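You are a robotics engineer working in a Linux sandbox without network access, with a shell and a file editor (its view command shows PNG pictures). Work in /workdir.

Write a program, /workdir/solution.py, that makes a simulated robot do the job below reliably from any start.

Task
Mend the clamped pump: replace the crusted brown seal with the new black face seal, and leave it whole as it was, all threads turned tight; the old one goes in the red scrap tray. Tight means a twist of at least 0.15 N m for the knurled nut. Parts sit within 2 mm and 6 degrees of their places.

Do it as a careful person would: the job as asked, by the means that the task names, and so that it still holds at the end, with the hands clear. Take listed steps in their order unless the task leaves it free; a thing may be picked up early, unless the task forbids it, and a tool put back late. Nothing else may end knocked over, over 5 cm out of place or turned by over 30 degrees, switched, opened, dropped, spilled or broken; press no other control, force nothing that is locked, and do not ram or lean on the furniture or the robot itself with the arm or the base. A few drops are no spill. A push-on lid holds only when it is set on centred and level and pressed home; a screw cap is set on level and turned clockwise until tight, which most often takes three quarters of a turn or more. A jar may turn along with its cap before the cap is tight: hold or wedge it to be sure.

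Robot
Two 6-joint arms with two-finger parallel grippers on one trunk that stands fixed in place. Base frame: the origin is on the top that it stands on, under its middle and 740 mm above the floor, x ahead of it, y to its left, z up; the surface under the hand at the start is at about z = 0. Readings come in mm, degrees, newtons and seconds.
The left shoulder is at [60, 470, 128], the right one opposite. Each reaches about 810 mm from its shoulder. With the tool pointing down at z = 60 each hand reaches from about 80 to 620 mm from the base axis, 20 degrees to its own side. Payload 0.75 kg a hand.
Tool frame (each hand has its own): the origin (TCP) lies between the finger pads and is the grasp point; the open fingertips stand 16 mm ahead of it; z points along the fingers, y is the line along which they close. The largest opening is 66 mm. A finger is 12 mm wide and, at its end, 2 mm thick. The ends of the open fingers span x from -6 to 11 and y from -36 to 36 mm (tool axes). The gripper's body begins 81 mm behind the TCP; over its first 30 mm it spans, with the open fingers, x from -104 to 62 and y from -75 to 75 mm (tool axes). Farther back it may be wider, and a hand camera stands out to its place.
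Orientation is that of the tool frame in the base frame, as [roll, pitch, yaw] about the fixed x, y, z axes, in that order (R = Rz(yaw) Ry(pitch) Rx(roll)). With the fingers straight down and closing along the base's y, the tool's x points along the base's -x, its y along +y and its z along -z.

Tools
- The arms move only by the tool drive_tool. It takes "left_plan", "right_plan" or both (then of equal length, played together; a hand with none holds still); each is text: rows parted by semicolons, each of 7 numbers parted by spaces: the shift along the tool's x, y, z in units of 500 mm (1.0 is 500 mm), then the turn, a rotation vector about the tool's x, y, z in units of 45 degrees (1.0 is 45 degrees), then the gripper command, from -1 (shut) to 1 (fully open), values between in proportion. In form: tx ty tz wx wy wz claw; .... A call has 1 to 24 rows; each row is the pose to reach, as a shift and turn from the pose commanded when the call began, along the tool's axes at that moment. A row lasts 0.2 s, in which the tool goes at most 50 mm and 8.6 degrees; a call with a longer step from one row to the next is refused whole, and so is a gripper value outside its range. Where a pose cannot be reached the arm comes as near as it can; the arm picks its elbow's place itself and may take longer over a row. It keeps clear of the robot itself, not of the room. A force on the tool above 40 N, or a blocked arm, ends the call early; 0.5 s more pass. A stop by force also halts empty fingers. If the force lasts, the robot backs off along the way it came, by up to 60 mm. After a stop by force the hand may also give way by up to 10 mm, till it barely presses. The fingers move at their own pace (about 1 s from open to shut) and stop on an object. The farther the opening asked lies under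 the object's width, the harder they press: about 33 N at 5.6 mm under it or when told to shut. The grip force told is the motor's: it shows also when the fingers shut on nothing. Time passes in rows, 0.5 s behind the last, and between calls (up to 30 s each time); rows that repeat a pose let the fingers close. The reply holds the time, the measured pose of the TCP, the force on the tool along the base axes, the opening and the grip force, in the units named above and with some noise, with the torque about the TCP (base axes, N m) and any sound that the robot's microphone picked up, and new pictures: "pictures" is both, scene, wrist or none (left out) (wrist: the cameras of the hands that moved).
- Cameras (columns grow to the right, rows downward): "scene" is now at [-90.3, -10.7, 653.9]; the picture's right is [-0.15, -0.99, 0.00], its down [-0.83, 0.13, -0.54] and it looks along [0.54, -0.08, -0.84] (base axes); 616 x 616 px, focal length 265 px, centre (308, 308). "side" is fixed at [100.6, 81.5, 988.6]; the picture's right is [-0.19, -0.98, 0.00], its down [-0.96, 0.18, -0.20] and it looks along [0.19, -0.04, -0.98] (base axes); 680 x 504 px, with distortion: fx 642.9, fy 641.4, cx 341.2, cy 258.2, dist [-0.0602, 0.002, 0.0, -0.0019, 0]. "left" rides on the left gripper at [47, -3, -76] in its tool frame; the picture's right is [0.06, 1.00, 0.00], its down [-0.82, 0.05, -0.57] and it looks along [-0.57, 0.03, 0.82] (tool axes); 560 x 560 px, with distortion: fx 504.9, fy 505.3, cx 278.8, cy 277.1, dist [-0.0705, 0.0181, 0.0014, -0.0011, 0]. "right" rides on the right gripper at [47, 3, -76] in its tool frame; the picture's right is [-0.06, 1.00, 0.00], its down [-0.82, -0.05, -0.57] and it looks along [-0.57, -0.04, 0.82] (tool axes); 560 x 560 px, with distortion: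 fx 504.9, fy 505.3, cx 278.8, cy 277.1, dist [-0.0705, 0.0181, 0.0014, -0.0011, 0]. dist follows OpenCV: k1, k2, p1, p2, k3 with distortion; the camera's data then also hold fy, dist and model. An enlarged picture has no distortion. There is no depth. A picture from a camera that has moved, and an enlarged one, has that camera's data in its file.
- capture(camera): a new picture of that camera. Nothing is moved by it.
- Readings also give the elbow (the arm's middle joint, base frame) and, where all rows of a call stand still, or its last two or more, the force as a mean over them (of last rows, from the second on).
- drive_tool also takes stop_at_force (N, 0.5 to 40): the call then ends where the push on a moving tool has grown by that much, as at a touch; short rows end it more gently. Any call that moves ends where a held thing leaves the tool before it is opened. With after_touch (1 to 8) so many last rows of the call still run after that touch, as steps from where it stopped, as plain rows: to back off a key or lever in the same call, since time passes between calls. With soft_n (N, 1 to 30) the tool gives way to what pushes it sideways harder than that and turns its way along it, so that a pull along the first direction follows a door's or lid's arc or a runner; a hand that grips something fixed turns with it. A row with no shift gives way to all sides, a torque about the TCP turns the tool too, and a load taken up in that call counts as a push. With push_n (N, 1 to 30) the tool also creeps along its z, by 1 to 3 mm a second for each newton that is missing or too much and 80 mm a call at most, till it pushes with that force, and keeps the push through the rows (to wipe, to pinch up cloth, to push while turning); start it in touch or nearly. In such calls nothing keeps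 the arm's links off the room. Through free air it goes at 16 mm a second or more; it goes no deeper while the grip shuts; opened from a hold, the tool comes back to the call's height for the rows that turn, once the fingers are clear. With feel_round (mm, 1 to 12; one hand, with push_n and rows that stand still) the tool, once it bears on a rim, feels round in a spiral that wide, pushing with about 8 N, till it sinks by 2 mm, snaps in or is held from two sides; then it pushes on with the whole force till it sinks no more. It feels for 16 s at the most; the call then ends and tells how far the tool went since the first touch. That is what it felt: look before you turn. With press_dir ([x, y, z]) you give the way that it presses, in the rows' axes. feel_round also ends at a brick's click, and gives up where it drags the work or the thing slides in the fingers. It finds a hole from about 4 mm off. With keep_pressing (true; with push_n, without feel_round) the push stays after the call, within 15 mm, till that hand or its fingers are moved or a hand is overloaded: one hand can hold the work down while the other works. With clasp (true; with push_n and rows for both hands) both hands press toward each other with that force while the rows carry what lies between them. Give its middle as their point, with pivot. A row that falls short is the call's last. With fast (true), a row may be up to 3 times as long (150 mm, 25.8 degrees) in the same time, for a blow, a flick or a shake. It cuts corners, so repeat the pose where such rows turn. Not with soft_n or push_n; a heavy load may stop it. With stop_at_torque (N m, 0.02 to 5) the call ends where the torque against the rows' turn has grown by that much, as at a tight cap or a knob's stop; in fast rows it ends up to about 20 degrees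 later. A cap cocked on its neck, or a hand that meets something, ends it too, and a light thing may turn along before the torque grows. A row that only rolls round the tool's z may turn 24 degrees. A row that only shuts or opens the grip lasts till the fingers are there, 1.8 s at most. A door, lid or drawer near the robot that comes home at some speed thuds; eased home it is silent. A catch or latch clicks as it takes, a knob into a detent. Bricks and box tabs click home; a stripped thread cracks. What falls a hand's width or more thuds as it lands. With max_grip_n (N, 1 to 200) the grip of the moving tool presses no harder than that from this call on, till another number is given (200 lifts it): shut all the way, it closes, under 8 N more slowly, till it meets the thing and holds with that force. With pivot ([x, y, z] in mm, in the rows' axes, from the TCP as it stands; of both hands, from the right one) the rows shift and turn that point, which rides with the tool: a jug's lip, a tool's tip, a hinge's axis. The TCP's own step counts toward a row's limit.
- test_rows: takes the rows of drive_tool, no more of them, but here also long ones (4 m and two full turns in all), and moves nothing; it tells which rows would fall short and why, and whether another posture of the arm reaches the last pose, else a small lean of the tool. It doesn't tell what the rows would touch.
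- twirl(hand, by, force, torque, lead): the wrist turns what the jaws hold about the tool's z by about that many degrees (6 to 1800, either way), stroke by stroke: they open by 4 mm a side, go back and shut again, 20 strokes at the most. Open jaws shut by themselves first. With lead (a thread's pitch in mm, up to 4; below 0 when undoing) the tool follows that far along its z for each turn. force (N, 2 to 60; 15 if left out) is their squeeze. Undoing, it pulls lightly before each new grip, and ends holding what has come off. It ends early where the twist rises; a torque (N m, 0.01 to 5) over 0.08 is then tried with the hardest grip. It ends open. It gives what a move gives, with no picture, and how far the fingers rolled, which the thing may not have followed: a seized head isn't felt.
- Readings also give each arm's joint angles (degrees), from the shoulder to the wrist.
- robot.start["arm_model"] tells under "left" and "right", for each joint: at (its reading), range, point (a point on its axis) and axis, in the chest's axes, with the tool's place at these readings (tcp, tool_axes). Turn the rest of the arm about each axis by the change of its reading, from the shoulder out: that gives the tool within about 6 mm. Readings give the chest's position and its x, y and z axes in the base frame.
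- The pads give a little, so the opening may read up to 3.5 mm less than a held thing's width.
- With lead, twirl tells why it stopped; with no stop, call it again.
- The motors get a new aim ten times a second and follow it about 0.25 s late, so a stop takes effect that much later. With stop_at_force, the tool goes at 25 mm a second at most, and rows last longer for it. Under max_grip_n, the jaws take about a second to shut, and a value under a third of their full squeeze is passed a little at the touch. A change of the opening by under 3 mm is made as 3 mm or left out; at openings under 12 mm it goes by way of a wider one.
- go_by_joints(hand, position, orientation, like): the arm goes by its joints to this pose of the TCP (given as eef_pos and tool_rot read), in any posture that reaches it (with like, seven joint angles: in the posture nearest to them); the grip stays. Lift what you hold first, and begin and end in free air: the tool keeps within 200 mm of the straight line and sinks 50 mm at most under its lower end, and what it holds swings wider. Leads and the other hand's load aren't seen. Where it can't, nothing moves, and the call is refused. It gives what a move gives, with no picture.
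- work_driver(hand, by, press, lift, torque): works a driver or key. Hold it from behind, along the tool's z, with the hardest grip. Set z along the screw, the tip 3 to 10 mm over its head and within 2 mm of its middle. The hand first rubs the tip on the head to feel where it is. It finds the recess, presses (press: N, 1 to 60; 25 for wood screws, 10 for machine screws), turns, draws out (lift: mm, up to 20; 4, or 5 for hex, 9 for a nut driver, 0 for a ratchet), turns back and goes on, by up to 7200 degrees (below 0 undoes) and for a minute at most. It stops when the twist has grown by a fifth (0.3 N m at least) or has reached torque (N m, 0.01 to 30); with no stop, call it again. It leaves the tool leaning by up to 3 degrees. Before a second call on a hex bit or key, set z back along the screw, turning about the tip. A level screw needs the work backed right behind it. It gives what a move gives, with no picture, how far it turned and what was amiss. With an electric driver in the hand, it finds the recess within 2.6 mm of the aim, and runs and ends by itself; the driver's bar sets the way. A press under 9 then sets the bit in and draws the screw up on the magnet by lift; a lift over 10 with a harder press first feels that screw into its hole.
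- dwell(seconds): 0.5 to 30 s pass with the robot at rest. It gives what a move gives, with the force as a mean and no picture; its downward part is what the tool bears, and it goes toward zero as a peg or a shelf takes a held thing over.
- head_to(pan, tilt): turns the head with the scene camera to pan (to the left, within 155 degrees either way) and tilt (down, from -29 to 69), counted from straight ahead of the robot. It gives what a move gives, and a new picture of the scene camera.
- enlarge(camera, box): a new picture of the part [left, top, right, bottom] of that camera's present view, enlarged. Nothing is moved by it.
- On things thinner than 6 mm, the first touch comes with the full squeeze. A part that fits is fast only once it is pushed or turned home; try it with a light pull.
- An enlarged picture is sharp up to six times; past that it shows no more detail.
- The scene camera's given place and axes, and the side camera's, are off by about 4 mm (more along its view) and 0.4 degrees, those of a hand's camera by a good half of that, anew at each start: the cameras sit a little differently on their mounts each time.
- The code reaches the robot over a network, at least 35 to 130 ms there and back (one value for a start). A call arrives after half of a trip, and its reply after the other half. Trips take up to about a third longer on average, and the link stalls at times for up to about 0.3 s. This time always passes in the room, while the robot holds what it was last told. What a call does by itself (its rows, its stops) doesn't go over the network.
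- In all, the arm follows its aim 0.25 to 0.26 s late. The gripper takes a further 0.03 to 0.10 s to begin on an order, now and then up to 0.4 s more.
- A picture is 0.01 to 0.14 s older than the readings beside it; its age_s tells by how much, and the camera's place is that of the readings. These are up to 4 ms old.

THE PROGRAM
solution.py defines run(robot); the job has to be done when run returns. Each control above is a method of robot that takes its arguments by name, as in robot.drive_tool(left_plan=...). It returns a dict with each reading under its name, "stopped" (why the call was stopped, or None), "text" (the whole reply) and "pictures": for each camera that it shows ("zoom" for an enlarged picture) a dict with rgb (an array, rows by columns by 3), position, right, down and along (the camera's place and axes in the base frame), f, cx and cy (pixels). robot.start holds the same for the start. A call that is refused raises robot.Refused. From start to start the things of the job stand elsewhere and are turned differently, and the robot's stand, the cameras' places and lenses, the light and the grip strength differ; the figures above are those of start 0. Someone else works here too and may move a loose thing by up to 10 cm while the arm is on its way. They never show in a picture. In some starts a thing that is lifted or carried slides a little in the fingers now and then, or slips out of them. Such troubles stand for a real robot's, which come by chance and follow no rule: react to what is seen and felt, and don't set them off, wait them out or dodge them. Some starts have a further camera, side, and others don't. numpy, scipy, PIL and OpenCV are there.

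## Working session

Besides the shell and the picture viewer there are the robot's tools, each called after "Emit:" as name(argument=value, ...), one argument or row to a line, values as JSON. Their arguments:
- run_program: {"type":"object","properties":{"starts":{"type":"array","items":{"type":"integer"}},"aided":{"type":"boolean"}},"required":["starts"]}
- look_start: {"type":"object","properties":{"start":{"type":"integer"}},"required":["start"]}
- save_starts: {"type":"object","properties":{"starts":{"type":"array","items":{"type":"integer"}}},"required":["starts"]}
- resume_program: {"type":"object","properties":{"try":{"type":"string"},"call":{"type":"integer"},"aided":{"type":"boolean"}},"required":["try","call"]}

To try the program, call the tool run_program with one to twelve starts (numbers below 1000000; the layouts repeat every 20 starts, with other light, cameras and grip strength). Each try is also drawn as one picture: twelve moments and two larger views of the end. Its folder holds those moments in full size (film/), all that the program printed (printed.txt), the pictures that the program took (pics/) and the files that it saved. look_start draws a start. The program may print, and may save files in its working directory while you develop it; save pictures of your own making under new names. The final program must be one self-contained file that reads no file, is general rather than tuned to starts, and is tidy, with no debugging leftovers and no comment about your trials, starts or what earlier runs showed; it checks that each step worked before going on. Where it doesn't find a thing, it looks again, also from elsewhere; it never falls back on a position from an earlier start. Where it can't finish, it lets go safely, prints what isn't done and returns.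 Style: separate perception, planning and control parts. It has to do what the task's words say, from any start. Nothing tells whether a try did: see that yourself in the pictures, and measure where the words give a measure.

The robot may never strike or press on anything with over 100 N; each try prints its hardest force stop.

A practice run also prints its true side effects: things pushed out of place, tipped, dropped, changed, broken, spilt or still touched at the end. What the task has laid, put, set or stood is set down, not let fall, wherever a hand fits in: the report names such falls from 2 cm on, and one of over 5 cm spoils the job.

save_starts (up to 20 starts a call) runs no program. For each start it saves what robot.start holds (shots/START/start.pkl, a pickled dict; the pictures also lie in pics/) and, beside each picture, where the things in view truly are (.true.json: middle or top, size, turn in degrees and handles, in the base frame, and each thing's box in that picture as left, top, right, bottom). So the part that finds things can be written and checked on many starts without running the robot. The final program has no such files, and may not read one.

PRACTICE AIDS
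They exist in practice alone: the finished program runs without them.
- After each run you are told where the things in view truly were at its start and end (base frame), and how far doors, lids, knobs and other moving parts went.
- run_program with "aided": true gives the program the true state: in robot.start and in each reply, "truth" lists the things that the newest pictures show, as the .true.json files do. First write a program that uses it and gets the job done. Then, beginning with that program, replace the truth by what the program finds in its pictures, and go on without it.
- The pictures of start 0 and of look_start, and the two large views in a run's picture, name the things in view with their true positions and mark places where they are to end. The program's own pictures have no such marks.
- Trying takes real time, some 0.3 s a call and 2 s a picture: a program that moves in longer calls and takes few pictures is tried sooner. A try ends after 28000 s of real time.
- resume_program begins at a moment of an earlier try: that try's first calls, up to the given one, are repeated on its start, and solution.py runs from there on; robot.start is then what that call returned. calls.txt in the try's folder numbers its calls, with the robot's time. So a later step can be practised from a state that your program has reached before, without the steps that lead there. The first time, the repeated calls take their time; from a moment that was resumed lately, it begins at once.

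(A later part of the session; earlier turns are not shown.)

```bash
cd /workdir; cat src/f_planning.py src/g_arm.py
```

```text
from e_scene import *
# ======================================================================
# Planning: kinematics
# ======================================================================

class Trouble(Exception):
    """A step did not work."""


class Chain:
    """An arm's kinematics, and what has been learnt of the errors in its readings."""

    STRAIGHT_ELBOW = 11.2
    MOST_STRETCH = 592.0  # from the shoulder to the wrist

    def __init__(self, start, side):
        model, chest = start["arm_model"][side], np.array(start["chest position"])
        self.used = [i for i, (low, high) in enumerate(model["range"]) if high > low]
        self.rest = np.array(model["at"])[self.used]
        self.limits = np.array(model["range"])[self.used]
        self.points = np.array(model["point"])[self.used] + chest
        self.axes = unit(np.array(model["axis"])[self.used])
        self.tool = pose(model["tcp"] + chest, Rotation.from_matrix(np.array(model["tool_axes"]).T).as_matrix())
        self.shoulder, elbow, wrist = self.points[[1, 2, 4]]
        self.lengths = math.dist(self.shoulder, elbow), math.dist(elbow, wrist), math.dist(wrist, self.tool[:3, 3])
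        self.errors = np.zeros(9)  # of the six joints' readings, and of the shoulder's place
        self.doubt = np.diag(np.array([1.0, 1.0, 1.5, 2.0, 3.0, 5.0, 6.0, 6.0, 3.0]) ** 2)

    def forward(self, joints):
        """The tool's pose as the robot reads it, and how it shifts and turns with each joint."""
        frame, points, axes = np.eye(4), [], []
        for point, axis, swing in zip(self.points, self.axes, turn(self.axes * (joints - self.rest)[:, None])):
            points.append(apply(frame, point))
            axes.append(frame[:3, :3] @ axis)
            frame = frame @ pose(point - swing @ point, swing)
        frame = frame @ self.tool
        return frame, np.vstack([np.radians(np.cross(axes, frame[:3, 3] - points)).T, np.transpose(axes)])

    def pose_at(self, joints, errors=None):
        """The tool's true pose."""
        errors = self.errors if errors is None else errors
        return shifted(self.forward(joints + errors[:6])[0], errors[6:])

    def solve(self, goal, seed):
        """The joint angles near the seed that give this true pose, or None if it is out of reach."""
        joints, goal = seed + self.errors[:6], shifted(goal, -self.errors[6:])
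        for _ in range(30):
            frame, jacobian = self.forward(joints)
            error = difference(goal, frame)
            if abs(error).max() < 0.005:
                joints = joints - self.errors[:6]
                return joints if (abs(joints - self.limits.mean(1)) < np.ptp(self.limits, axis=1) / 2 - 3).all() else None
            step = np.linalg.solve(jacobian.T @ jacobian + 1e-3 * np.eye(6), jacobian.T @ error)
            joints += step * min(1, 20 / abs(step).max())
            joints[2] = max(joints[2], self.STRAIGHT_ELBOW + 6)
        return None

    def strain(self, tools):
        """How near each tool pose is to the end of the reach (inf: beyond it), and how far the hand is rolled."""
        upper, fore, hand = self.lengths
        away = tools[..., :3, 3] - hand * tools[..., :3, 2] - self.shoulder
        stretch, level = np.linalg.norm(away, axis=-1), np.linalg.norm(away[..., :2], axis=-1)
        outward = unit(away * (1, 1, 0))
        fold = np.arccos(np.clip((fore ** 2 + stretch ** 2 - upper ** 2) / (2 * fore * stretch), -1, 1))
        slope = (np.arctan2(away[..., 2], level) - fold)[..., None]
        forearm = np.cos(slope) * outward + np.sin(slope) * Z
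        bend = np.degrees(np.arccos(np.clip((forearm * tools[..., :3, 2]).sum(-1), -1, 1)))
        roll = np.degrees(np.arctan2((outward * tools[..., :3, 1]).sum(-1), -(outward * tools[..., :3, 0]).sum(-1)))
        able = (stretch < self.MOST_STRETCH) & (level > 160) & (bend > 25) & (bend < 116)
        return np.where(able, (np.maximum(stretch - 540, 0) / 25) ** 2, np.inf), roll

    def posture(self, goal):
        """The joint angles, elbow up, that give this pose."""
        away = goal[:3, 3] - self.lengths[2] * goal[:3, 2] - self.shoulder
        seed = np.array([math.degrees(math.atan2(away[1], away[0])) * self.axes[0, 2], 15, 75, 0, 90, 0.0])
        seed[5] = turn_vector(self.forward(seed)[0][:3, :3].T @ goal[:3, :3])[2] * self.roll_sense
        joints = self.solve(goal, seed)
        if joints is None:
            raise Trouble(f"the place {goal[:3, 3].round()} is out of reach")
        return joints

    @property
    def roll_sense(self):
        """Whether the last joint turns about the tool's z or against it."""
        return np.sign(self.axes[5] @ self.tool[:3, 2])

    def raised(self, joints, lift):
        """The posture with the tool higher by lift, leaning outward as far as that takes; or None."""
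        tool = shifted(self.pose_at(joints), lift * Z)
        axis = np.cross(unit((tool[:3, 3] - self.shoulder) * (1, 1, 0)), Z)
        for lean in range(0, 36, 5):
            leaning = nudged(tool, np.r_[0, 0, 0, lean * axis])
            if lift == 0 or np.isfinite(self.strain(leaning)[0]):
                return self.solve(leaning, joints)
        return None

    def drift(self, travel):
        """The errors change with the posture: grow the doubt for a move of so many degrees."""
        self.doubt += np.diag(np.r_[[0.01] * 3, [0.03] * 3, [0.15] * 3] ** 2 * (1 + min(travel, 120) / 2))

    def learn(self, joints, seen, place, noise):
        """Kalman update: in this posture a thing was seen at that pose from the tool, and it is at this place."""
        def miss(errors):
            return difference(inverse(place) @ self.pose_at(joints, errors) @ seen, np.eye(4))

        before = self.errors.copy()
        for _ in range(3):
            now = miss(self.errors)
            slope = np.column_stack([(miss(self.errors + 0.01 * way) - now) / 0.01 for way in np.eye(9)])
            gain = self.doubt @ slope.T @ np.linalg.inv(slope @ self.doubt @ slope.T + noise)
            self.errors = before - gain @ (now + slope @ (before - self.errors))
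        self.doubt = (np.eye(9) - gain @ slope) @ self.doubt


# ======================================================================
# Planning: grasps, places and routes
# ======================================================================

AZIMUTHS = np.arange(0, 360, 15)
TILTS = np.arange(-32, 33, 8)  # about the line along which the fingers close
PAD_MIDDLE = 2.0               # along the tool's x


def stance(anchor, azimuth=0.0, tilt=0.0):
    """The tool pointing down with this point of it at the origin."""
    axes = turn(azimuth * Z) @ DOWN @ turn(tilt * Y)
    return pose(-axes @ anchor, axes)


@lru_cache
def grasps_of(kind):
    """The tool's poses in the frame of the part that it holds, by tilt and azimuth."""
    low, high = kind.band
    anchor = (PAD_MIDDLE, 0, FINGER_TIP - (high - low) / 2)
    return np.array([[shifted(stance(anchor, azimuth, tilt), ((low + high) / 2 + 0.05 * abs(tilt)) * Z)
                      for azimuth in AZIMUTHS] for tilt in TILTS])


def overlap(relief, tools, skin):
    """How much higher each tool pose would have to be for its skin to clear the relief."""
    points = skin @ np.swapaxes(tools[..., :3, :3], -1, -2) + tools[..., None, :3, 3]
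    return (relief[cells_of(points)] - points[..., 2]).max(-1)


@dataclass
class Transfer:
    cost: float = np.inf
    side: str = ""
    grasp: np.ndarray = None  # the tool in the part's frame
    goal: np.ndarray = None   # the part's pose at the end
    final: bool = True        # whether that is where it was wanted, or a stop on its way


def cheapest(transfers):
    return min(transfers, key=lambda transfer: transfer.cost, default=Transfer())


class Planner:
    def __init__(self, scene, chains):
        self.scene, self.chains = scene, chains
        self.tried = []  # tool poses that led to trouble

    def costs(self, side, tools, lift, opening, without=()):
        """How poor each of these tool poses is, to be come to from lift above; and the hand's roll in it."""
        chain = self.chains[side]
        strain, roll = chain.strain(tools)
        cost = np.maximum(strain, chain.strain(pose(lift * Z) @ tools)[0]) + (roll / 110) ** 2
        cost[abs(roll) > 145] = np.inf
        able = np.isfinite(cost)
        if able.any():
            tight, wide = (overlap(self.scene.relief(margin, without), tools[able], hand_skin(opening))
                           for margin in (2, 12))
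            cost[able] += np.where(tight > 0, np.inf, np.clip(wide - max(wide.min(), 0), 0, 15) / 5)
        for tool in self.tried:
            near = np.linalg.norm(tools[..., :3, 3] - tool[:3, 3], axis=-1) < 30
            cost += 2 * near * np.maximum(tools[..., :3, 0] @ tool[:3, 0], 0) ** 8
        return cost, roll

    def grasp_costs(self, side, part, frame, on_pump):
        lift = part.kind.gates[0] + 12 if on_pump else 35
        return self.costs(side, frame @ grasps_of(part.kind), lift, part.kind.opening, [part])

    def paired(self, side, part, here, there, goal, keep_yaw=False):
        """The best grasp, given the grasp costs at both ends."""
        total = here[0][:, :, None] + there[0][:, None] + abs(here[1][:, :, None] - there[1][:, None]) / 150
        total += (TILTS[:, None, None] / 11) ** 2
        if keep_yaw:
            total += np.where(np.eye(len(AZIMUTHS)), 0, np.inf)
        tilt, first, last = np.unravel_index(total.argmin(), total.shape)
        spin = upright(0, 0, 0, AZIMUTHS[last] - AZIMUTHS[first])
        return Transfer(total.min(), side, grasps_of(part.kind)[tilt, first], goal @ spin)

    def spots(self, part, near):
        """Places on the table with room for a part and the fingers, the nearest to a point first."""
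        free = self.scene.free & (self.scene.relief(2, [part]) < 1)
        room = CELL * cv2.distanceTransform(free.astype(np.uint8), cv2.DIST_L2, 5)
        needed = np.linalg.norm(part.kind.shape.skin[:, :2], axis=1).max() + 30
        points = GRID[::10, ::10][(room > needed)[::10, ::10]]
        points = points[points[:, 0] > 70]
        return points[np.argsort(np.linalg.norm(points - near * (1, 1, 0), axis=1))]

    def to_table(self, part, sides, onward=None):
        """A transfer to a free spot; onward tells what it costs to go on from there."""
        start, best = part.frame[:3, 3], Transfer()
        for side in sides:
            here = self.grasp_costs(side, part, part.frame, part.mounted)
            for point in self.spots(part, start)[:400]:
                way = math.dist(point[:2], start[:2]) / 40
                if way + here[0].min() >= best.cost:
                    break
                spot = pose(point)
                option = self.paired(side, part, here, self.grasp_costs(side, part, spot, False), spot)
                option.cost += way
                if onward and option.cost < best.cost:
                    option.cost += onward(option.goal)
                best = cheapest([best, option])
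        return best

    def to_place(self, part, goal, on_pump):
        """A transfer to the goal, or to a spot on the way where no one arm and grasp will do."""
        keep_yaw = on_pump and part.kind.period > 0
        theres = {side: self.grasp_costs(side, part, goal, on_pump) for side in self.chains}

        def direct(frame, mounted=False):
            return cheapest(self.paired(side, part, self.grasp_costs(side, part, frame, mounted), there, goal, keep_yaw)
                            for side, there in theres.items() if np.isfinite(there[0].min()))

        best = direct(part.frame, part.mounted)
        if best.cost > 16:
            relay = self.to_table(part, self.chains, lambda frame: direct(frame).cost)
            relay.final = False
            best = cheapest([best, relay])
        return best

    def resting_place(self, side, part, grasp):
        """The nearest pose on the table for a part that is held already."""
        turns = np.array([levelled(part.frame) @ upright(0, 0, 0, azimuth) for azimuth in AZIMUTHS])
        for point in self.spots(part, part.frame[:3, 3]):
            turns[:, :3, 3] = point
            cost = self.costs(side, turns @ grasp, 20, part.kind.opening, [part])[0]
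            if cost.min() < 6:
                return turns[cost.argmin()]
        raise Trouble(f"there is no place for the {part.name}")

    def lookout(self, side, point, distance, opening):
        """A tool pose that points at a place from a distance, and its cost."""
        tools = np.array([[shifted(stance((0, 0, distance), azimuth, tilt), point) for azimuth in AZIMUTHS]
                          for tilt in TILTS])
        cost = self.costs(side, tools, 5, opening)[0] + (TILTS[:, None] / 16) ** 2
        cost[overlap(self.scene.relief(20), tools, hand_skin(opening)) > -20] = np.inf
        return tools.reshape(-1, 4, 4)[cost.argmin()], cost.min()

    def turner(self, nut):
        """The side whose hand best turns all the way round over this nut."""
        tools = np.array([nut.frame @ shifted(stance((0, 0, FINGER_TIP), azimuth), 12 * Z) for azimuth in AZIMUTHS])
        if overlap(self.scene.relief(2, [nut]), tools, hand_skin(NUT.opening)).max() > 0:
            raise Trouble(f"there is no room to turn the {nut.name}")
        return min(self.chains, key=lambda side: math.dist(self.chains[side].shoulder, nut.frame[:3, 3]))

    def route(self, side, start, end, skin, without=()):
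        """The two postures, above the start and the end, between which the lowest clear way leads."""
        chain, relief = self.chains[side], self.scene.relief(12, without)

        def clear(joints):
            return joints is not None and overlap(relief, chain.pose_at(joints), skin) < -8

        def lifted(joints):
            return [(lift, up) for lift in range(0, 250, 12) if clear(up := chain.raised(joints, lift))]

        pairs = itertools.product(lifted(start), lifted(end))
        for (_, first), (_, last) in sorted(pairs, key=lambda pair: pair[0][0] + pair[1][0]):
            count = 3 + int(max(abs(last - first)[:3].max() / 1.5, abs(last - first).max() / 8))
            if all(clear(first + share * (last - first)) for share in np.arange(1, count) * 0.618034 % 1):
                return first, last
        raise Trouble(f"the {side} arm has no clear way")


from f_planning import *
# ======================================================================
# Control: the arms
# ======================================================================

FULL_OPENING = 66.0


class Link:
    """The robot's controls, with its latest readings."""

    def __init__(self, robot):
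        self.robot, self.readings = robot, robot.start

    def call(self, control, **arguments):
        try:
            reply = getattr(self.robot, control)(**arguments)
        except self.robot.Refused as refusal:
            raise Trouble(f"{control} was refused: {refusal}") from refusal
        if "left_eef_pos" in reply:
            self.readings = reply
        return reply

    def picture(self, camera, box=None):
        if box is None:
            return View(self.call("capture", camera=camera)["pictures"][camera])
        return View(self.call("enlarge", camera=camera, box=[int(edge) for edge in box])["pictures"]["zoom"])


class Arm:
    """One arm. Its poses are true poses: the readings, corrected by what its camera has seen."""

    GIVE = np.array([0.2, 0.2, 0.25, 0.8, 0.8, 0.8])  # of each joint, in degrees for a newton metre

    def __init__(self, link, side):
        self.link, self.side = link, side
        self.chain = Chain(link.robot.start, side)
        self.aim = self.read_pose()  # what the motors were last told
        self.opening = FULL_OPENING
        self.camera = inverse(self.aim) @ View(link.robot.start["pictures"][side]).reported
        self.trim = np.zeros((2, 6))
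        self.joints_at_fix = self.joints()
        self.calibrated = self.parked = False
        self.part = self.held = None  # what it holds, and its pose in the tool's frame

    def reading(self, name):
        return self.link.readings[f"{self.side}_{name}"]

    def read_pose(self):
        return pose(self.reading("eef_pos"), Rotation.from_euler("xyz", self.reading("tool_rot"), True).as_matrix())

    def joints(self):
        """The joint angles, sharpened by the reading of the tool's pose."""
        coarse = np.array(self.reading("joint angles"))[self.chain.used]
        frame, jacobian = self.chain.forward(coarse)
        weights = np.r_[[10] * 3, [15] * 3, [8] * 6]
        error = np.r_[difference(self.read_pose(), frame), np.zeros(6)]
        system = np.vstack([jacobian, np.eye(6)]) * weights[:, None]
        return coarse + np.linalg.lstsq(system, error * weights, rcond=None)[0]

    def pose(self):
        return self.chain.pose_at(self.joints())

    def width(self):
        return self.reading("gripper_width")

    def twist(self):
        """The torque against a clockwise turn of the hand."""
        return -float(self.read_pose()[:3, 2] @ self.reading("wrist_torque"))

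    def look(self):
        view = self.link.picture(self.side)
        view.eye = self.pose() @ self.camera
        view.screens = [(finger_shape(self.width()), inverse(self.camera))]
        return view

    def correct(self, view, fit, place, loose=(0, 0, 0, 0, 0, 0)):
        """Learn where the arm is from the fit of a thing whose place is known, but for so much along each axis."""
        joints = self.joints()
        self.chain.drift(abs(joints - self.joints_at_fix).max())
        self.joints_at_fix = joints
        noise = np.linalg.inv(fit.information + 1e-4 * np.eye(6)) + np.diag(np.square(np.add(loose, 0.04)))
        self.chain.learn(joints, self.camera @ fit.frame, place, noise)
        view.eye = self.pose() @ self.camera

    def leads(self, joints):
        """How far each joint's aim has to lie ahead of it, against friction and sag: going down, going up."""
        reach = math.dist(self.chain.forward(joints)[0][:2, 3], self.chain.shoulder[:2])
        return self.trim + [[-0.12, -0.0055 * reach, -0.76, -0.16, -0.3, -0.15],
                            [0.12, 0.55 - 0.0017 * reach, 0.12, 0.16, 0.22, 0.15]]

    def aim_for(self, joints, ways=0):
        """The aim that brings the joints here while they turn these ways (-1, 0 or 1)."""
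        low, high = self.leads(joints)
        return self.chain.forward(joints + (low + high) / 2 + ways * (high - low) / 2)[0]

    def drive(self, aims, **options):
        """Send these aims as rows. Tells whether the stop that was asked for ended them."""
        claw = np.clip(2 * self.opening / FULL_OPENING - 1, -1, 1)
        self.parked = False
        for first in range(0, len(aims), 24):
            steps = [inverse(self.aim) @ aim for aim in aims[first:first + 24]]
            rows = [[*(step[:3, 3] / 500), *(turn_vector(step) / 45), claw] for step in steps]
            plan = "; ".join(" ".join(f"{value:.6f}" for value in row) for row in rows)
            reply = self.link.call("drive_tool", **{f"{self.side}_plan": plan}, **options)
            self.aim = aims[first + len(steps) - 1]
            if reply["stopped"] or "out of reach" in reply["text"]:
                self.anchor()
                if "stop_at_torque" in options and "torque grew" in str(reply["stopped"]):
                    return True
                raise Trouble(f"the {self.side} arm stopped: {reply['stopped'] or 'out of reach'}")
        return False

    def anchor(self):
        """Give the arm a known aim that keeps it where it is."""
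        self.trim[:] = 0
        self.aim = self.aim_for(self.joints())
        self.link.call("go_by_joints", hand=self.side, position=self.aim[:3, 3].tolist(),
                       orientation=Rotation.from_matrix(self.aim[:3, :3]).as_euler("xyz", True).tolist(),
                       like=self.reading("joint angles"))

    def stations(self, start, end, step, straight=True):
        """Postures, a row apart, from one to another: with the TCP on a straight line, or joint by joint."""
        first, last = self.chain.pose_at(start)[:3, 3], self.chain.pose_at(end)[:3, 3]
        swing = abs(end - start)
        count = max(1, math.ceil(max(math.dist(first, last) / step, (swing[:5].max() + swing[5]) / 6)))
        path = []
        for share in np.arange(1, count + 1) / count:
            joints = start + share * (end - start)
            if straight:
                joints = self.chain.solve(pose(first + share * (last - first), self.chain.pose_at(joints)[:3, :3]), joints)
            if joints is None:
                raise Trouble(f"the {self.side} arm can't reach along its way")
            path.append(joints)
        return path

    def follow(self, path, learn=True):
        """Go through these postures, with each joint's aim ahead of it by its friction."""
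        ways, aims = np.zeros(6), []
        for before, joints in zip([self.joints()] + path, path):
            ways = np.where(abs(joints - before) > 0.03 / len(path), np.sign(joints - before), ways)
            aims.append(self.aim_for(joints, ways))
        self.drive(rows_through(self.aim, aims + [aims[-1]] * 2 + [self.aim_for(path[-1])]))
        if learn:
            miss = np.clip(path[-1] - self.joints(), -0.6, 0.6)
            self.trim += miss * (0.15 * abs(ways) + 0.3 * np.array([ways < 0, ways > 0]))

    def move(self, goal, step=15.0, learn=True):
        """Go straight to a pose nearby."""
        start = self.joints()
        end = self.chain.solve(goal, start)
        if end is None:
            raise Trouble(f"the {self.side} arm can't reach {goal[:3, 3].round()}")
        self.follow(self.stations(start, end, step), learn)

    def is_at(self, goal, within, height, point=(0, 0, FINGER_TIP)):
        """Whether this point of the tool lies where it should, sideways and in height, and the tool is true."""
        now = self.pose()
        miss = apply(goal, point) - apply(now, point)
        return math.hypot(*miss[:2]) < within and abs(miss[2]) < height and \
            np.linalg.norm(difference(goal, now)[3:]) < within + 0.2

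    def settle(self, goal, within=0.5, height=1.0, point=(0, 0, FINGER_TIP)):
        for _ in range(6):
            if self.is_at(goal, within, height, point):
                return
            self.move(goal, step=6)

    def lower(self, goal):
        """Go down toward the goal and past it until something bears the tool; tells how far above the goal."""
        height = self.pose()[2, 3] - goal[2, 3]
        for level in np.arange(height - 4.5, -25, -4.5):
            before = height
            self.move(shifted(goal, level * Z), step=2.5, learn=False)
            height = self.pose()[2, 3] - goal[2, 3]
            if height - level > 4 and before - height < 1.2:
                break
        return height

    def press(self, force):
        """Bear down on what the tool touches, without tilting it. Tells whether a snap was heard."""
        joints = self.joints()
        torques = -force * np.degrees(self.chain.forward(joints)[1][2]) / 1000
        aim = self.aim_for(joints, np.sign(torques) * (abs(torques) > 0.1 * force))
        aim = nudged(aim, self.chain.forward(joints)[1] @ (self.GIVE * torques))
        self.drive(rows_through(self.aim, [aim] * 2, 6))
        return "snap" in self.link.readings["text"]

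    def relax(self):
        self.drive(rows_through(self.aim, [self.aim_for(self.joints())], 10))

    def roll_to(self, angle, step=22.0, **options):
        """Turn only the hand, till it is rolled clockwise by this angle from its middle."""
        by = angle - self.rolled()
        count = max(1, math.ceil(abs(by) / step))
        return self.drive([self.aim @ upright(0, 0, 0, by * (i + 1) / count) for i in range(count)], **options)

    def rolled(self):
        return self.joints()[5] * self.chain.roll_sense

    def grip(self, opening, force=200):
        self.opening = opening
        self.drive([self.aim] * 2, max_grip_n=force)
        return self.width()


def rows_through(start, aims, longest=45.0):
    """These aims, with more between those that are too far apart for one row."""
    rows = []
    for before, aim in zip([start] + aims, aims):
        step = difference(aim, before)
        count = max(1, math.ceil(max(np.linalg.norm(step[:3]) / longest, np.linalg.norm(step[3:]) / 8.2)))
        rows += [nudged(before, step * (i + 1) / count) for i in range(count)]
    return rows
```

```bash
cd /workdir; cat src/h_watch.py src/i_skills.py
```

```text
from g_arm import *
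# ======================================================================
# Control: looking
# ======================================================================

def spun(frame, kind, most=180):
    """The pose turned about its own axis in steps, as far as that changes how this kind of part looks."""
    if not kind.period:
        return [frame]
    steps = int(min(most, kind.period / 2) // 6)
    return [frame @ upright(0, 0, 0, 6 * i) for i in sorted(range(-steps, steps + 1), key=abs)]


class Watch:
    """Keeps the scene up to date with the head's and the hands' cameras."""

    def __init__(self, link, scene):
        self.link, self.scene, self.head = link, scene, None

    # ---- with the head

    def turn_head(self, pan=0, tilt=60):
        self.head = View(self.link.call("head_to", pan=pan, tilt=tilt)["pictures"]["scene"])

    def enlarged(self, points, border=0):
        """An enlarged picture of the head's camera that takes in these points."""
        pixels = self.head.project(apply(inverse(self.head.eye), points))
        box = np.r_[pixels.min(0) - border, pixels.max(0) + border]
        return self.link.picture("scene", np.clip(box, 0, np.tile(self.head.size, 2)))

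    def survey(self):
        """Look the table over; the arms have to be out of the way."""
        scene = self.scene
        overview = Overview([self.enlarged([(x, side * y, 0) for x in (-60, 680) for y in (-20, 480)])
                             for side in (-1, 1)])
        if scene.pump is None:
            self.find_pump(overview)
        self.find_tray(overview)
        for part in scene.parts:
            if not part.lost and not part.mounted:
                part.lost = not overview.shows(apply(part.frame, part.kind.shape.skin))
        for part in scene.parts:
            if part.lost:
                self.find_part(overview, part)
        scene.note_clutter(overview)

    def find_pump(self, overview):
        for guess in overview.pump_guesses()[:4]:
            view = self.enlarged([apply(guess, 60 * Z)], 52)
            guesses = [guess @ upright(0, 0, 0, yaw + half) for yaw in (-4, 0, 4) for half in (0, 180)]
            fit = match(view, self.scene.pump_shape(), guesses, 8, [5, 5, 3, 0.3, 0.3, 3])
            if fit.share > 0.65:
                return self.scene.place_pump(upright(*guess[:2, 3], 0, yaw_of(view.eye @ fit.frame)))
        raise Trouble("the pump is not in sight")

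    def find_tray(self, overview):
        guesses = overview.tray_guesses()
        if not guesses:
            raise Trouble("the scrap tray is not in sight")
        self.scene.tray = guesses[0]

    def find_part(self, overview, part):
        scene, kind = self.scene, part.kind
        area = ConvexHull(kind.shape.skin[:, :2]).volume
        patches = overview.patches(scene.strangers(overview), kind.height / 2, 0.3 * area)
        points = [patch.mean(0) for patch in patches if len(patch) * CELL ** 2 < 2.5 * area]
        for point in sorted(points, key=lambda point: math.dist(point, part.frame[:3, 3]))[:4]:
            view = self.enlarged([point], 52)
            fit = match(view, kind.shape, spun(upright(*point[:2]), kind), 10 + kind.height / 3, [4, 4, 2, 1, 1, 4])
            if looks_like(view, kind, fit):
                part.frame = levelled(grounded(view.eye @ fit.frame, kind.shape, view.eye))
                part.lost = part.mounted = False
                return

    # ---- with a hand

    def check_fingers(self, arm):
        """Where the camera sits relative to the fingers, and how well they show."""
        view, shape, frame = arm.look(), finger_shape(arm.width()), inverse(arm.camera)
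        fits = [refine(view, shape, start, [2.5] * 3 + [0.25] * 3, prior=frame)
                for start in search(view, shape, [frame], 45, shrink=2)]
        return max(fits, key=lambda fit: fit.count, default=Fit(frame))

    def fix(self, arm, view, first=False):
        """Learn where the arm is from the pump in its picture."""
        scene = self.scene
        guesses = [scene.pump @ upright(0, 0, 0, yaw) for yaw in (range(-12, 13, 4) if first else [0])]
        others = scene.known(without=[arm.part, scene.housing] if scene.housing.mounted else [arm.part])
        fit = match(view, scene.pump_shape(), guesses, 45 if first else 10, [10] * 3 + [4 if first else 1.5] * 3, others)
        if fit.share < 0.55 or fit.count < 60:
            raise Trouble(f"the {arm.side} hand doesn't make out the pump")
        arm.correct(view, fit, scene.pump)

    def locate(self, arm, part, radius):
        """See exactly where a part is that should be within radius of its known place."""
        scene, kind, view = self.scene, part.kind, arm.look()
        if part.mounted:
            self.fix(arm, view)
        others = [(PUMP, scene.pump), *scene.known(without=[part])]
        guesses = spun(part.frame, kind, 0 if part.mounted or radius < 10 else 12)
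        fit = match(view, kind.shape, guesses, 6 if part.mounted else radius, [4, 4, 4, 1.5, 1.5, 4], others)
        if not looks_like(view, kind, fit):
            part.lost, part.mounted = True, False
            raise Trouble(f"the {part.name} is not where it was")
        if part.mounted:
            seat = scene.pump @ part.seat
            offset = difference(view.eye @ fit.frame, seat)
            part.frame = shifted(seat, (kind is NUT) * np.clip(offset[2], 0, 6) * Z)
            return offset
        floor = scene.floor(view.eye @ fit.frame)
        arm.correct(view, fit, levelled(view.eye @ fit.frame, floor), (100, 100, 0.3, 0.5, 0.5, 100))
        part.frame = levelled(view.eye @ fit.frame, (view.eye @ fit.frame)[2, 3])
        return None

    def regard(self, arm):
        """See how the part lies in the hand; gives the picture."""
        part, view = arm.part, arm.look()
        tool = view.eye @ inverse(arm.camera)
        fit = match(view, part.kind.shape, spun(tool @ arm.held, part.kind, 30), 6, [2, 2, 2, 2, 2, 3])
        if not looks_like(view, part.kind, fit):
            raise Trouble(f"the {part.name} doesn't show well in the hand")
        arm.held = arm.camera @ fit.frame
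        view.screens.append((part.kind.shape, fit.frame))
        return view


from h_watch import *
# ======================================================================
# Control: handling the parts
# ======================================================================

class Hands:
    """Both arms at work, one at a time."""

    def __init__(self, link, scene, watch):
        self.scene, self.watch = scene, watch
        self.arms = {side: Arm(link, side) for side in ("left", "right")}
        self.planner = Planner(scene, {side: arm.chain for side, arm in self.arms.items()})

    def travel(self, arm, goal, step=25.0):
        """Go to a pose, over what is in the way."""
        skin = hand_skin(max(arm.opening, round(arm.width())))
        if arm.part:
            skin = np.vstack([skin, apply(arm.held, arm.part.kind.shape.skin)])
        start, end = arm.joints(), arm.chain.posture(goal)
        first, last = start, end
        if self.scene.pump is not None:
            first, last = self.planner.route(arm.side, start, end, skin, [arm.part])
        arm.follow(arm.stations(start, first, step / 2) + arm.stations(first, last, step, straight=False)
                   + arm.stations(last, end, step / 2))
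        if not arm.is_at(goal, 12, 15):
            raise Trouble(f"the {arm.side} arm didn't get to {goal[:3, 3].round()}")

    def parking(self, arm, azimuth=0.0):
        return shifted(stance((0, 0, FINGER_TIP), azimuth), (260, math.copysign(380, arm.chain.shoulder[1]), 275))

    def park(self, but=None):
        for arm in self.arms.values():
            if arm is not but and not arm.parked:
                self.travel(arm, self.parking(arm), 35)
                arm.parked = True

    def take(self, side):
        """The arm of this side, calibrated, with the other one out of its way."""
        arm = self.arms[side]
        self.park(but=arm)
        if not arm.calibrated:
            self.calibrate(arm)
        return arm

    def calibrate(self, arm):
        """Find how the camera sits, then see the pump from near by."""
        fits, inward = [], -np.sign(arm.chain.shoulder[1])
        for azimuth, opening in ((45, 56), (45, 36), (75, 56), (75, 36), (15, 56), (105, 46)):
            arm.opening = opening
            self.travel(arm, self.parking(arm, inward * azimuth))
            arm.grip(opening)
            fits = sorted(fits + [self.watch.check_fingers(arm)], key=lambda fit: -fit.share)[:2]
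            if len(fits) == 2 and fits[1].share > 0.92:
                break
        if fits[1].share < 0.7:
            raise Trouble(f"the {arm.side} hand's camera doesn't make out its fingers")
        arm.camera = inverse(nudged(fits[0].frame, difference(fits[1].frame, fits[0].frame) / 2))
        arm.opening = 50
        for distance in (150, 110):
            tool, cost = self.planner.lookout(arm.side, apply(self.scene.pump, 60 * Z), distance, arm.opening)
            if np.isfinite(cost):
                self.travel(arm, tool)
                self.watch.fix(arm, arm.look(), first=not arm.calibrated)
                arm.calibrated = True
        if not arm.calibrated:
            raise Trouble(f"the {arm.side} hand can't get a view of the pump")

    def pick(self, arm, part, grasp):
        kind, arm.opening = part.kind, part.kind.opening
        over = kind.height - kind.band[0]
        self.travel(arm, shifted(part.frame @ grasp, (over + 22) * Z))
        self.watch.locate(arm, part, 25)
        arm.move(shifted(part.frame @ grasp, (over + 6) * Z), step=8)
        self.watch.locate(arm, part, 6)
        tool = part.frame @ grasp
        arm.move(tool, step=5)
        arm.settle(tool, 0.6, 0.7)
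        if not arm.is_at(tool, 2, 2):
            raise Trouble(f"the fingers don't get down to the {part.name}")
        arm.part, arm.held = part, inverse(arm.pose()) @ part.frame
        if abs(arm.grip(0) - kind.width) > 2:
            raise Trouble(f"the fingers don't hold the {part.name} as they should")
        lift = kind.gates[0] + 6 if part.mounted else 15
        arm.move(shifted(tool, lift * Z), step=6, learn=False)
        if arm.pose()[2, 3] - tool[2, 3] < lift - 8:
            raise Trouble(f"the {part.name} doesn't come off")
        part.mounted = False
        self.watch.regard(arm)

    def release(self, arm):
        """Let go of a part that is borne by something, and draw back."""
        part = arm.part
        arm.relax()
        part.frame, arm.part = arm.pose() @ arm.held, None
        arm.grip(part.kind.opening)
        arm.move(shifted(arm.pose(), (part.kind.height - part.kind.band[0] + 10) * Z), step=6)

    def set_down(self, arm, goal):
        part = arm.part
        self.travel(arm, shifted(goal, 22 * Z) @ inverse(arm.held), 20)
        self.watch.regard(arm)
        arm.move(shifted(goal, 8 * Z) @ inverse(arm.held), step=5)
        if arm.lower(goal @ inverse(arm.held)) > 10:
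            raise Trouble(f"something is in the way of the {part.name}")
        self.release(arm)
        self.watch.locate(arm, part, 12)

    def line_up(self, arm, goal):
        """Bring the held part exactly to a pose over the pump, by sight of both."""
        for _ in range(5):
            self.watch.fix(arm, self.watch.regard(arm))
            tool, foot = goal @ inverse(arm.held), arm.held[:3, 3]
            if arm.is_at(tool, 0.45, 1.5, foot):
                return
            arm.settle(tool, 0.3, 1.0, foot)

    def insert(self, arm, goal):
        """Put the held part over its shaft or studs, and send it home."""
        part, kind = arm.part, arm.part.kind

        def tool(height):
            return shifted(goal, height * Z) @ inverse(arm.held)

        self.travel(arm, tool(kind.gates[0] + 10), 20)
        self.watch.fix(arm, self.watch.regard(arm))
        for _ in range(4):
            for gate in kind.gates:
                arm.move(tool(gate), step=4)
                self.line_up(arm, shifted(goal, gate * Z))
            if arm.lower(tool(0)) < kind.gates[-1] - 5.5:
                break
            arm.move(tool(kind.gates[0] + 4), step=5, learn=False)
        else:
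            raise Trouble(f"the {part.name} doesn't go on")
        part.mounted = True
        snapped = any(arm.press(force) for force in np.arange(6, kind.push + 1, 4))
        self.release(arm)
        offset = self.watch.locate(arm, part, 6)
        if offset[2] > (7.5 if kind is NUT else 3) or math.hypot(*offset[:2]) > 2 or kind.snaps and not snapped:
            raise Trouble(f"the {part.name} is not home")

    def recover(self):
        """After trouble: see what has become of a held part, and leave both hands empty and clear."""
        for arm in self.arms.values():
            part = arm.part
            if not arm.parked:
                self.planner.tried.append(arm.pose())
            if part and arm.width() < 0.5 * part.kind.width:
                arm.part, part.lost, part.mounted = None, True, False
            elif part and part.mounted:
                self.release(arm)
            elif part:
                self.put_aside(arm)
            if arm.opening < 20:
                arm.grip(32)

    def put_aside(self, arm):
        part = arm.part
        part.frame = arm.pose() @ arm.held
        goal = self.planner.resting_place(arm.side, part, inverse(arm.held))
        self.travel(arm, shifted(goal, 15 * Z) @ inverse(arm.held), 20)
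        arm.lower(goal @ inverse(arm.held))
        self.release(arm)
        part.lost = True


# ======================================================================
# Control: turning the nuts
# ======================================================================

class Wrench:
    """A hand over a nut that is on its stud."""

    END = 155.0      # a stroke goes from this roll of the hand to the opposite one
    THREAD = 4.7     # how high a nut stands when it is free
    SEATED = 0.12    # the twist by which a nut is felt to meet the housing

    def __init__(self, hands, nut):
        self.watch, self.nut = hands.watch, nut
        self.arm = arm = hands.take(hands.planner.turner(nut))
        arm.opening = NUT.opening
        outward = nut.frame[:3, 3] - arm.chain.shoulder
        hands.travel(arm, self.tool(18, math.degrees(math.atan2(outward[1], outward[0]))))
        self.watch.locate(arm, nut, 6)

    def tool(self, lift=0.0, azimuth=None):
        azimuth = yaw_of(self.arm.pose()) - 180 if azimuth is None else azimuth
        return shifted(stance((0, 0, FINGER_TIP), azimuth), self.nut.frame[:3, 3] + (NUT.band[0] + lift) * Z)

    def gauge(self, roll):
        """Roll the open hand to the start of a stroke; tells how high the nut stands."""
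        self.arm.roll_to(roll)
        return self.watch.locate(self.arm, self.nut, 6)[2]

    def take_hold(self, force):
        tool = self.tool()
        self.arm.move(tool, step=6)
        self.arm.settle(tool, 0.8, 1.2)
        if abs(self.arm.grip(0, force) - NUT.width) > 2.5:
            raise Trouble(f"the fingers don't hold the {self.nut.name} as they should")

    def leave(self):
        self.arm.move(shifted(self.arm.pose(), 18 * Z), step=6)

    def undo(self):
        """Turn the nut till it stands loose on the end of its stud."""
        before = np.inf
        for _ in range(14):
            height = self.gauge(self.END)
            self.take_hold(200 if height < 0.8 or height < before + 0.2 < 3 else 20)
            self.arm.roll_to(-self.END)
            self.arm.grip(NUT.opening)
            if min(height, before) > self.THREAD - 1.1 and np.isfinite(before):
                return self.leave()
            before = height
        raise Trouble(f"the {self.nut.name} doesn't come undone")

    def run_down(self):
        """Turn the nut till it meets the housing."""
        met = False
        for _ in range(16):
            height = self.gauge(-self.END)
            if met and height < 1.3:
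                return self.leave()
            self.take_hold(20)
            self.arm.press(2)
            met = self.arm.roll_to(self.END, 22 if height > 1.8 else 10, stop_at_torque=self.SEATED)
            self.arm.relax()
            self.arm.grip(NUT.opening)
        raise Trouble(f"the {self.nut.name} doesn't run down")

    def tighten(self, torque):
        """Turn the seated nut in small steps till it resists with this twist."""
        for _ in range(4):
            self.gauge(-60)
            self.take_hold(200)
            tight = False
            while not tight and self.arm.rolled() < 60 and self.arm.width() > NUT.width - 1.8:
                self.arm.drive([self.arm.aim @ upright(0, 0, 0, 8)] * 3)
                tight = self.arm.twist() >= torque
            self.arm.relax()
            self.arm.grip(NUT.opening)
            if tight:
                return self.leave()
        raise Trouble(f"the {self.nut.name} doesn't get tight")
```

```bash
cd /workdir; cat src/j_job.py; cat devtail.py devlog.py dev.py; ls runs/021*; tail -30 runs/021*/notes.txt
```

```text
from i_skills import *
# ======================================================================
# The job
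# ======================================================================

class Job:
    TRIES = 5

    def __init__(self, robot):
        link, self.scene = Link(robot), Scene()
        self.watch = Watch(link, self.scene)
        self.hands = Hands(link, self.scene, self.watch)
        self.planner = self.hands.planner

    def steps(self):
        scene = self.scene
        first, second = scene.nuts
        return [("find the pump, the new seal and the tray", self.begin),
                *[(f"take off the {nut.name}", partial(self.take_off, nut)) for nut in scene.nuts],
                ("take off the housing", partial(self.take_off, scene.housing)),
                ("take off the impeller", partial(self.take_off, scene.impeller)),
                ("put the old seal in the scrap tray", self.scrap),
                *[(f"put on the {part.name}", partial(self.put_on, part))
                  for part in (scene.new_seal, scene.impeller, scene.housing, first, second)],
                (f"tighten the {second.name} half way", partial(self.tighten, second, 0.2)),
                *[(f"tighten the {nut.name}", partial(self.tighten, nut, 0.28)) for nut in scene.nuts],
                ("check the pump and the tray", self.check)]

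    def persist(self, step):
        """Do a step, again if it doesn't work."""
        for attempt in range(self.TRIES):
            try:
                self.hands.recover() if attempt else self.planner.tried.clear()
                return step()
            except Trouble as trouble:
                print(f"  {trouble}")
        raise Trouble("it didn't work in several tries")

    def give_up(self):
        for action in (self.hands.recover, self.hands.park):
            try:
                action()
            except Trouble as trouble:
                print(f"  {trouble}")

    def review(self, part):
        """Clear the view, look the table over, and make sure of a part's place."""
        self.hands.park()
        self.watch.survey()
        if part.lost:
            raise Trouble(f"the {part.name} is not in sight")

    def begin(self):
        for arm in self.hands.arms.values():
            arm.anchor()
        self.watch.turn_head()
        self.review(self.scene.new_seal)

    def carry(self, part, plan, put):
        """Bring a part where the plan leads, by way of the table if it takes that, and put it there."""
        for _ in range(4):
            self.review(part)
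            transfer = plan()
            if not np.isfinite(transfer.cost):
                raise Trouble(f"there is no way to carry the {part.name}")
            arm = self.hands.take(transfer.side)
            self.hands.pick(arm, part, transfer.grasp)
            if transfer.final:
                return put(arm, transfer.goal)
            self.hands.set_down(arm, transfer.goal)
        raise Trouble(f"the {part.name} doesn't get to its place")

    def take_off(self, part):
        if part.kind is NUT and part.mounted:
            Wrench(self.hands, part).undo()
        self.carry(part, lambda: self.planner.to_table(part, self.hands.arms), self.hands.set_down)

    def scrap(self):
        seal = self.scene.old_seal
        self.carry(seal, lambda: self.planner.to_place(seal, shifted(self.scene.tray, TRAY_FLOOR * Z), False),
                   self.hands.set_down)

    def put_on(self, part):
        seat = self.scene.pump @ part.seat
        self.carry(part, lambda: self.planner.to_place(part, seat, True), self.hands.insert)
        if part.kind is NUT:
            Wrench(self.hands, part).run_down()

    def tighten(self, nut, torque):
        Wrench(self.hands, nut).tighten(torque)

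    def check(self):
        self.review(self.scene.old_seal)


def run(robot):
    job = Job(robot)
    steps = job.steps()
    for index, (what, step) in enumerate(steps):
        try:
            job.persist(step)
        except Trouble as trouble:
            job.give_up()
            print(f"Could not {what}: {trouble}.")
            print("Not done: " + "; ".join(name for name, _ in steps[index:]) + ".")
            return
    print("The pump is mended.")


# ---------------- dev logging
import sys, pickle, time, traceback
sys.path.insert(0, '/workdir')
from devlog import Log, brief
np.set_printoptions(precision=2, suppress=True, linewidth=200)
_D = {'fits': []}
def note(*a):
    r = _D['robot']; print(r.n(), round(_D['job'].watch.link.readings.get('clock', 0)), *a, file=_D['file'], flush=True)
def _wrap(cls, name, after=None, before=None):
    f = getattr(cls, name)
    def g(*a, **k):
        if before: before(*a, **k)
        r = f(*a, **k)
        if after: after(r, *a, **k)
        return r
    setattr(cls, name, g)
def _pic(r, link, *a, **k): r.n = _D['robot'].n()
_wrap(Link, 'picture', _pic)
def _call(r, link, c, **k):
    b = brief(r) if c not in ('capture', 'enlarge', 'head_to') else ''
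    if b.strip(): note('   TEXT', c, b[:200])
_wrap(Link, 'call', _call)
_match = match
def match(view, shape, guesses, radius, slack, others=()):
    f = _match(view, shape, guesses, radius, slack, others)
    name = {id(NUT.shape): 'nut', id(HOUSING.shape): 'housing', id(IMPELLER.shape): 'impeller', id(OLD_SEAL.shape): 'old', id(NEW_SEAL.shape): 'new', id(TRAY): 'tray'}.get(id(shape), 'body' if len(shape.cylinders) > 6 else 'open')
    who = sys._getframe(1).f_code.co_name
    _D['fits'].append(dict(n=getattr(view, 'n', -1), name=name, who=who, frame=f.frame, share=f.share, count=f.count, eye=view.eye.copy(), guess=guesses[0],
                           screens=[(len(s.points), fr) for s, fr in view.screens], state=[(p.name, p.mounted, p.lost, p.frame) for p in _D['job'].scene.parts], pump=_D['job'].scene.pump,
                           cams={s: (a.camera, a.width()) for s, a in _D['job'].hands.arms.items()}))
    note('     ', who, name, round(f.share, 2), f.count, difference(view.eye @ f.frame, guesses[0]))
    return f
def _step(job, step):
    note('STEP', getattr(step, 'func', step).__name__, [getattr(a, 'name', a) for a in getattr(step, 'args', ())])
_wrap(Job, 'persist', before=_step)
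_wrap(Trouble, '__init__', before=lambda s, m='': note('TROUBLE', m))
def _plan(t, pl, part, *a, **k):
    if t.side: note(' plan', part.name, t.side, round(t.cost, 1), 'final' if t.final else 'relay', 'from', part.frame[:3, 3], 'to', t.goal[:3, 3], 'az', round(wrap(yaw_of(part.frame @ t.grasp) - 180)), round(wrap(yaw_of(t.goal @ t.grasp) - 180)), 'tilt', round(180 - tilt_of(t.grasp)))
_wrap(Planner, 'to_table', _plan); _wrap(Planner, 'to_place', _plan)
_wrap(Watch, 'check_fingers', lambda f, w, arm: note('  fingers', arm.side, round(f.share, 2), difference(arm.camera @ f.frame, np.eye(4))))
_wrap(Arm, 'lower', lambda h, arm, goal: note('  lower', round(h, 1), difference(arm.pose(), goal), arm.reading('force')))
_wrap(Arm, 'press', lambda s, arm, force: force > 2 and note('  press', force, arm.pose()[:3, 3], round(180 - tilt_of(arm.pose()), 1), arm.reading('force')))
_wrap(Arm, 'grip', lambda w, arm, opening, force=200: opening == 0 and note('  grip', w, arm.reading('grasp_force'), round(arm.rolled())))
_wrap(Arm, 'twist', lambda t, arm: note('  twist', round(t, 2), round(arm.rolled()), arm.width()))
_wrap(Watch, 'regard', lambda v, w, arm: note('  held', arm.held[:3, 3]))
_wrap(Wrench, 'gauge', lambda h, w, roll: note('  gauge', round(h, 2)))
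_wrap(Hands, 'travel', lambda r, h, arm, goal, *a: note('  at', arm.side, goal[:3, 3].round(), difference(arm.pose(), goal)[:3].round(1)))
_wrap(Hands, 'calibrate', lambda r, h, arm: note('  errors', arm.side, arm.chain.errors))
_init = Job.__init__
def _job(self, robot): _init(self, robot); _D['job'] = self
Job.__init__ = _job
_run = run
def run(robot):
    _D['robot'] = robot = Log(robot); _D['file'] = open('notes.txt', 'w'); t = time.time()
    try: _run(robot)
    finally:
        robot.save(); pickle.dump(_D['fits'], open('fits.pkl', 'wb')); print('real', round(time.time() - t), 'cpu', round(time.process_time()), 'calls', robot.n())
import pickle,sys,os,time
class Log:
    """records every call; dev only"""
    def __init__(s, robot, base=0):
        s.r=robot; s.start=robot.start; s.Refused=robot.Refused; s.log=[]; s.base=base; s.truth=robot.start.get('truth'); s.pics=0
    def __getattr__(s,n):
        if n.startswith('__'): raise AttributeError(n)
        f=getattr(s.r,n)
        def g(**k):
            r=f(**k)
            if r.get('truth'): s.truth=r['truth']
            s.log.append((n,k,{a:b for a,b in r.items() if a!='pictures'}))
            return r
        return g
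    def n(s): return s.base+len(s.log)
    def save(s): pickle.dump((s.start,s.log),open('log.pkl','wb'))
    def find(s,name): return [t for t in s.truth if t['name']==name]
def brief(r):
    skip=('left_','right_','chest','head pan','clock','left joints allow','right joints allow')
    return ' | '.join(l for l in r['text'].split('\n') if not l.startswith(skip))
import sys,json,pickle,glob,os,time
sys.path.insert(0,'/workdir/src')
from d_fitting import *
np.set_printoptions(precision=2, suppress=True, linewidth=170)
def load(stem):
    stem=stem.removesuffix('.png')
    d=json.load(open(stem+'.json')); d['rgb']=cv2.imread(stem+'.png')[:,:,::-1].copy(); return View(d)
def overlay(view, items, scale=2, screens=(), crop=None, gamma=0.7):
    im=(255*(view.rgb[:,:,::-1]/255.)**gamma).astype(np.uint8)
    im=cv2.resize(im,None,fx=scale,fy=scale,interpolation=cv2.INTER_CUBIC)
    for shape,frame in items:
        pts,px,n=visible_edges(view,shape,frame,screens)
        if len(px)==0: continue
        off,st=view.crossings(px,n,3); hit=((abs(off)<1.3)&(st>0.2)).any(1)
        for p,h in zip(px,hit):
            q=((p+0.5)*scale-0.5)*16
            cv2.circle(im,(int(q[0]),int(q[1])),14,(0,255,0) if h else (0,0,255),-1,cv2.LINE_AA,4)
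    if crop is not None: im=im[crop[1]*scale:crop[3]*scale,crop[0]*scale:crop[2]*scale]
    return im
def tile(ims,cols,out='/workdir/v/m.jpg'):
    h=max(i.shape[0] for i in ims); w=max(i.shape[1] for i in ims)
    ims=[np.pad(i,((0,h-i.shape[0]),(0,w-i.shape[1]),(0,0))) for i in ims]
    while len(ims)%cols: ims.append(np.zeros_like(ims[0]))
    cv2.imwrite(out,np.vstack([np.hstack(ims[k:k+cols]) for k in range(0,len(ims),cols)]),[cv2.IMWRITE_JPEG_QUALITY,90])
def bundle(build, params, views, frames, free, reaches=(6,4,3,3), slack=[30]*3+[10]*3, screens=None, psig=3.0):
    """refine shape parameters + poses. build(params)->Shape or list per view"""
    params=dict(params); p0=dict(params); frames=list(frames)
    for reach in reaches:
        shape=build(params)
        H=np.eye(len(free))/psig**2; g=np.array([p0[k]-params[k] for k in free])/psig**2
        alts=[]
        for k in free:
            alts.append(build({**params,k:params[k]+1e-3}))
        shares=[]
        for i,v in enumerate(views):
            sc=screens[i] if screens else ()
            sh=shape[i] if isinstance(shape,list) else shape
            sl=slack[i] if isinstance(slack[0],(list,np.ndarray)) else slack
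            f=refine(v,sh,frames[i],sl,sc,reaches=(reach,reach)); frames[i]=f.frame; shares.append(f.share)
            eye=inverse(frames[i])[:3,3]; allp,_=sh.edges(eye)
            pts,px,n=visible_edges(v,sh,frames[i],sc)
            if len(pts)<8: continue
            idx=np.array([np.argmin(((allp-p)**2).sum(1)) for p in pts])
            off,st=v.crossings(px,n,reach); w=st*np.exp(-0.5*(off/(reach*0.4))**2); w/=w.sum(1,keepdims=True)+0.25
            W=w.sum(1); r=(w*off).sum(1)/np.maximum(W,1e-9)
            Jp=edge_jacobian(v,frames[i],pts,n); Jq=np.zeros((len(pts),len(free)))
            for j,a in enumerate(alts):
                ap,_=(a[i] if isinstance(a,list) else a).edges(eye)
                if len(ap)!=len(allp): continue
                Jq[:,j]=((v.project(apply(frames[i],ap[idx]))-px)*n).sum(1)/1e-3
            A=Jp.T@(W[:,None]*Jp)+np.diag(1/np.array(sl,float)**2); B=Jp.T@(W[:,None]*Jq); Ai=np.linalg.inv(A)
            H+=Jq.T@(W[:,None]*Jq)-B.T@Ai@B; g+=Jq.T@(W*r)-B.T@Ai@(Jp.T@(W*r))
        d=np.linalg.solve(H,g)
        for k,x in zip(free,d): params[k]+=x
    sd=np.sqrt(np.diag(np.linalg.inv(H)))
    print('shares',np.array(shares)); print(' '.join(f'{k}={params[k]:.2f}({s:.2f})' for k,s in zip(free,sd)))
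    return params,frames
calls.txt
film
film.png
fits.pkl
log.pkl
notes.txt
pics
printed.txt
solution.py
338 563   press 6 [341.19  51.35 117.33] 1.3 [1.7, -2.7, 12.4]
339 564    TEXT drive_tool heard: snap
339 564   press 10 [340.98  51.46 116.72] 1.3 [-2.2, 3.4, 10.0]
343 569       fix open 0.93 299 [-0.39 -0.07 -0.06 -0.06  0.02  0.02]
343 569       locate impeller 0.89 233 [ 0.04  0.53  0.21  1.06 -0.41 -0.5 ]
343 569 STEP put_on ['housing']
345 576   at left [260. 380. 291.] [-0.3  0.1 -0.7]
347 576  plan housing left 0.5 final from [180.4   39.48  -0.16] to [341.44  53.4   74.  ] az -75 -60 tilt 8
348 581   at left [181.  39. 101.] [ 1.4 -0.1 -0.5]
349 581       locate housing 0.86 272 [ 0.53  0.47 -0.28  0.21  0.08 -0.09]
351 583       locate housing 0.87 293 [-0.14 -0.01 -0.33  0.2   0.1   0.14]
353 586   grip 26.3 33.3 -1
355 588       regard housing 0.93 229 [ 0.62  0.02  0.39  0.04 -0.04  0.14]
355 588   held [ 9.05  0.01 57.82]
356 593   at left [342.  53. 179.] [-0.4 -0.5  1.4]
357 593       regard housing 0.41 98 [ 1.1   4.89 -3.06  0.33 -0.75 -4.86]
357 593 TROUBLE the housing doesn't show well in the hand
358 596    TEXT drive_tool heard: thud | stopped in row 10 (left hand): the held thing left the tool; the commanded pose is now the measured one
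359 597 TROUBLE the left arm stopped: stopped in row 10 (left hand): the held thing left the tool; the commanded pose is now the measured one
361 602   at left [260. 380. 291.] [-1.1 -0.1 -1.2]
364 602       find_part housing 0.23 115 [-2.88  5.67 -0.91 -1.78  0.91 97.24]
365 602       find_part housing 0.25 115 [  5.45  10.98  12.81  -0.22  -1.17 112.06]
365 602 TROUBLE the housing is not in sight
368 602       find_part housing 0.24 119 [-2.84  5.78 -1.15 -1.63  0.92 97.27]
369 602       find_part housing 0.25 114 [  5.18  10.84  12.92  -0.41  -1.11 116.84]
369 602 TROUBLE the housing is not in sight
372 602       find_part housing 0.22 112 [-3.08  5.71 -0.66 -1.6   0.86 97.15]
373 602       find_part housing 0.26 117 [  5.12  10.81  12.91  -0.23  -1.21 116.72]
373 602 TROUBLE the housing is not in sight
373 602 TROUBLE it didn't work in several tries
```

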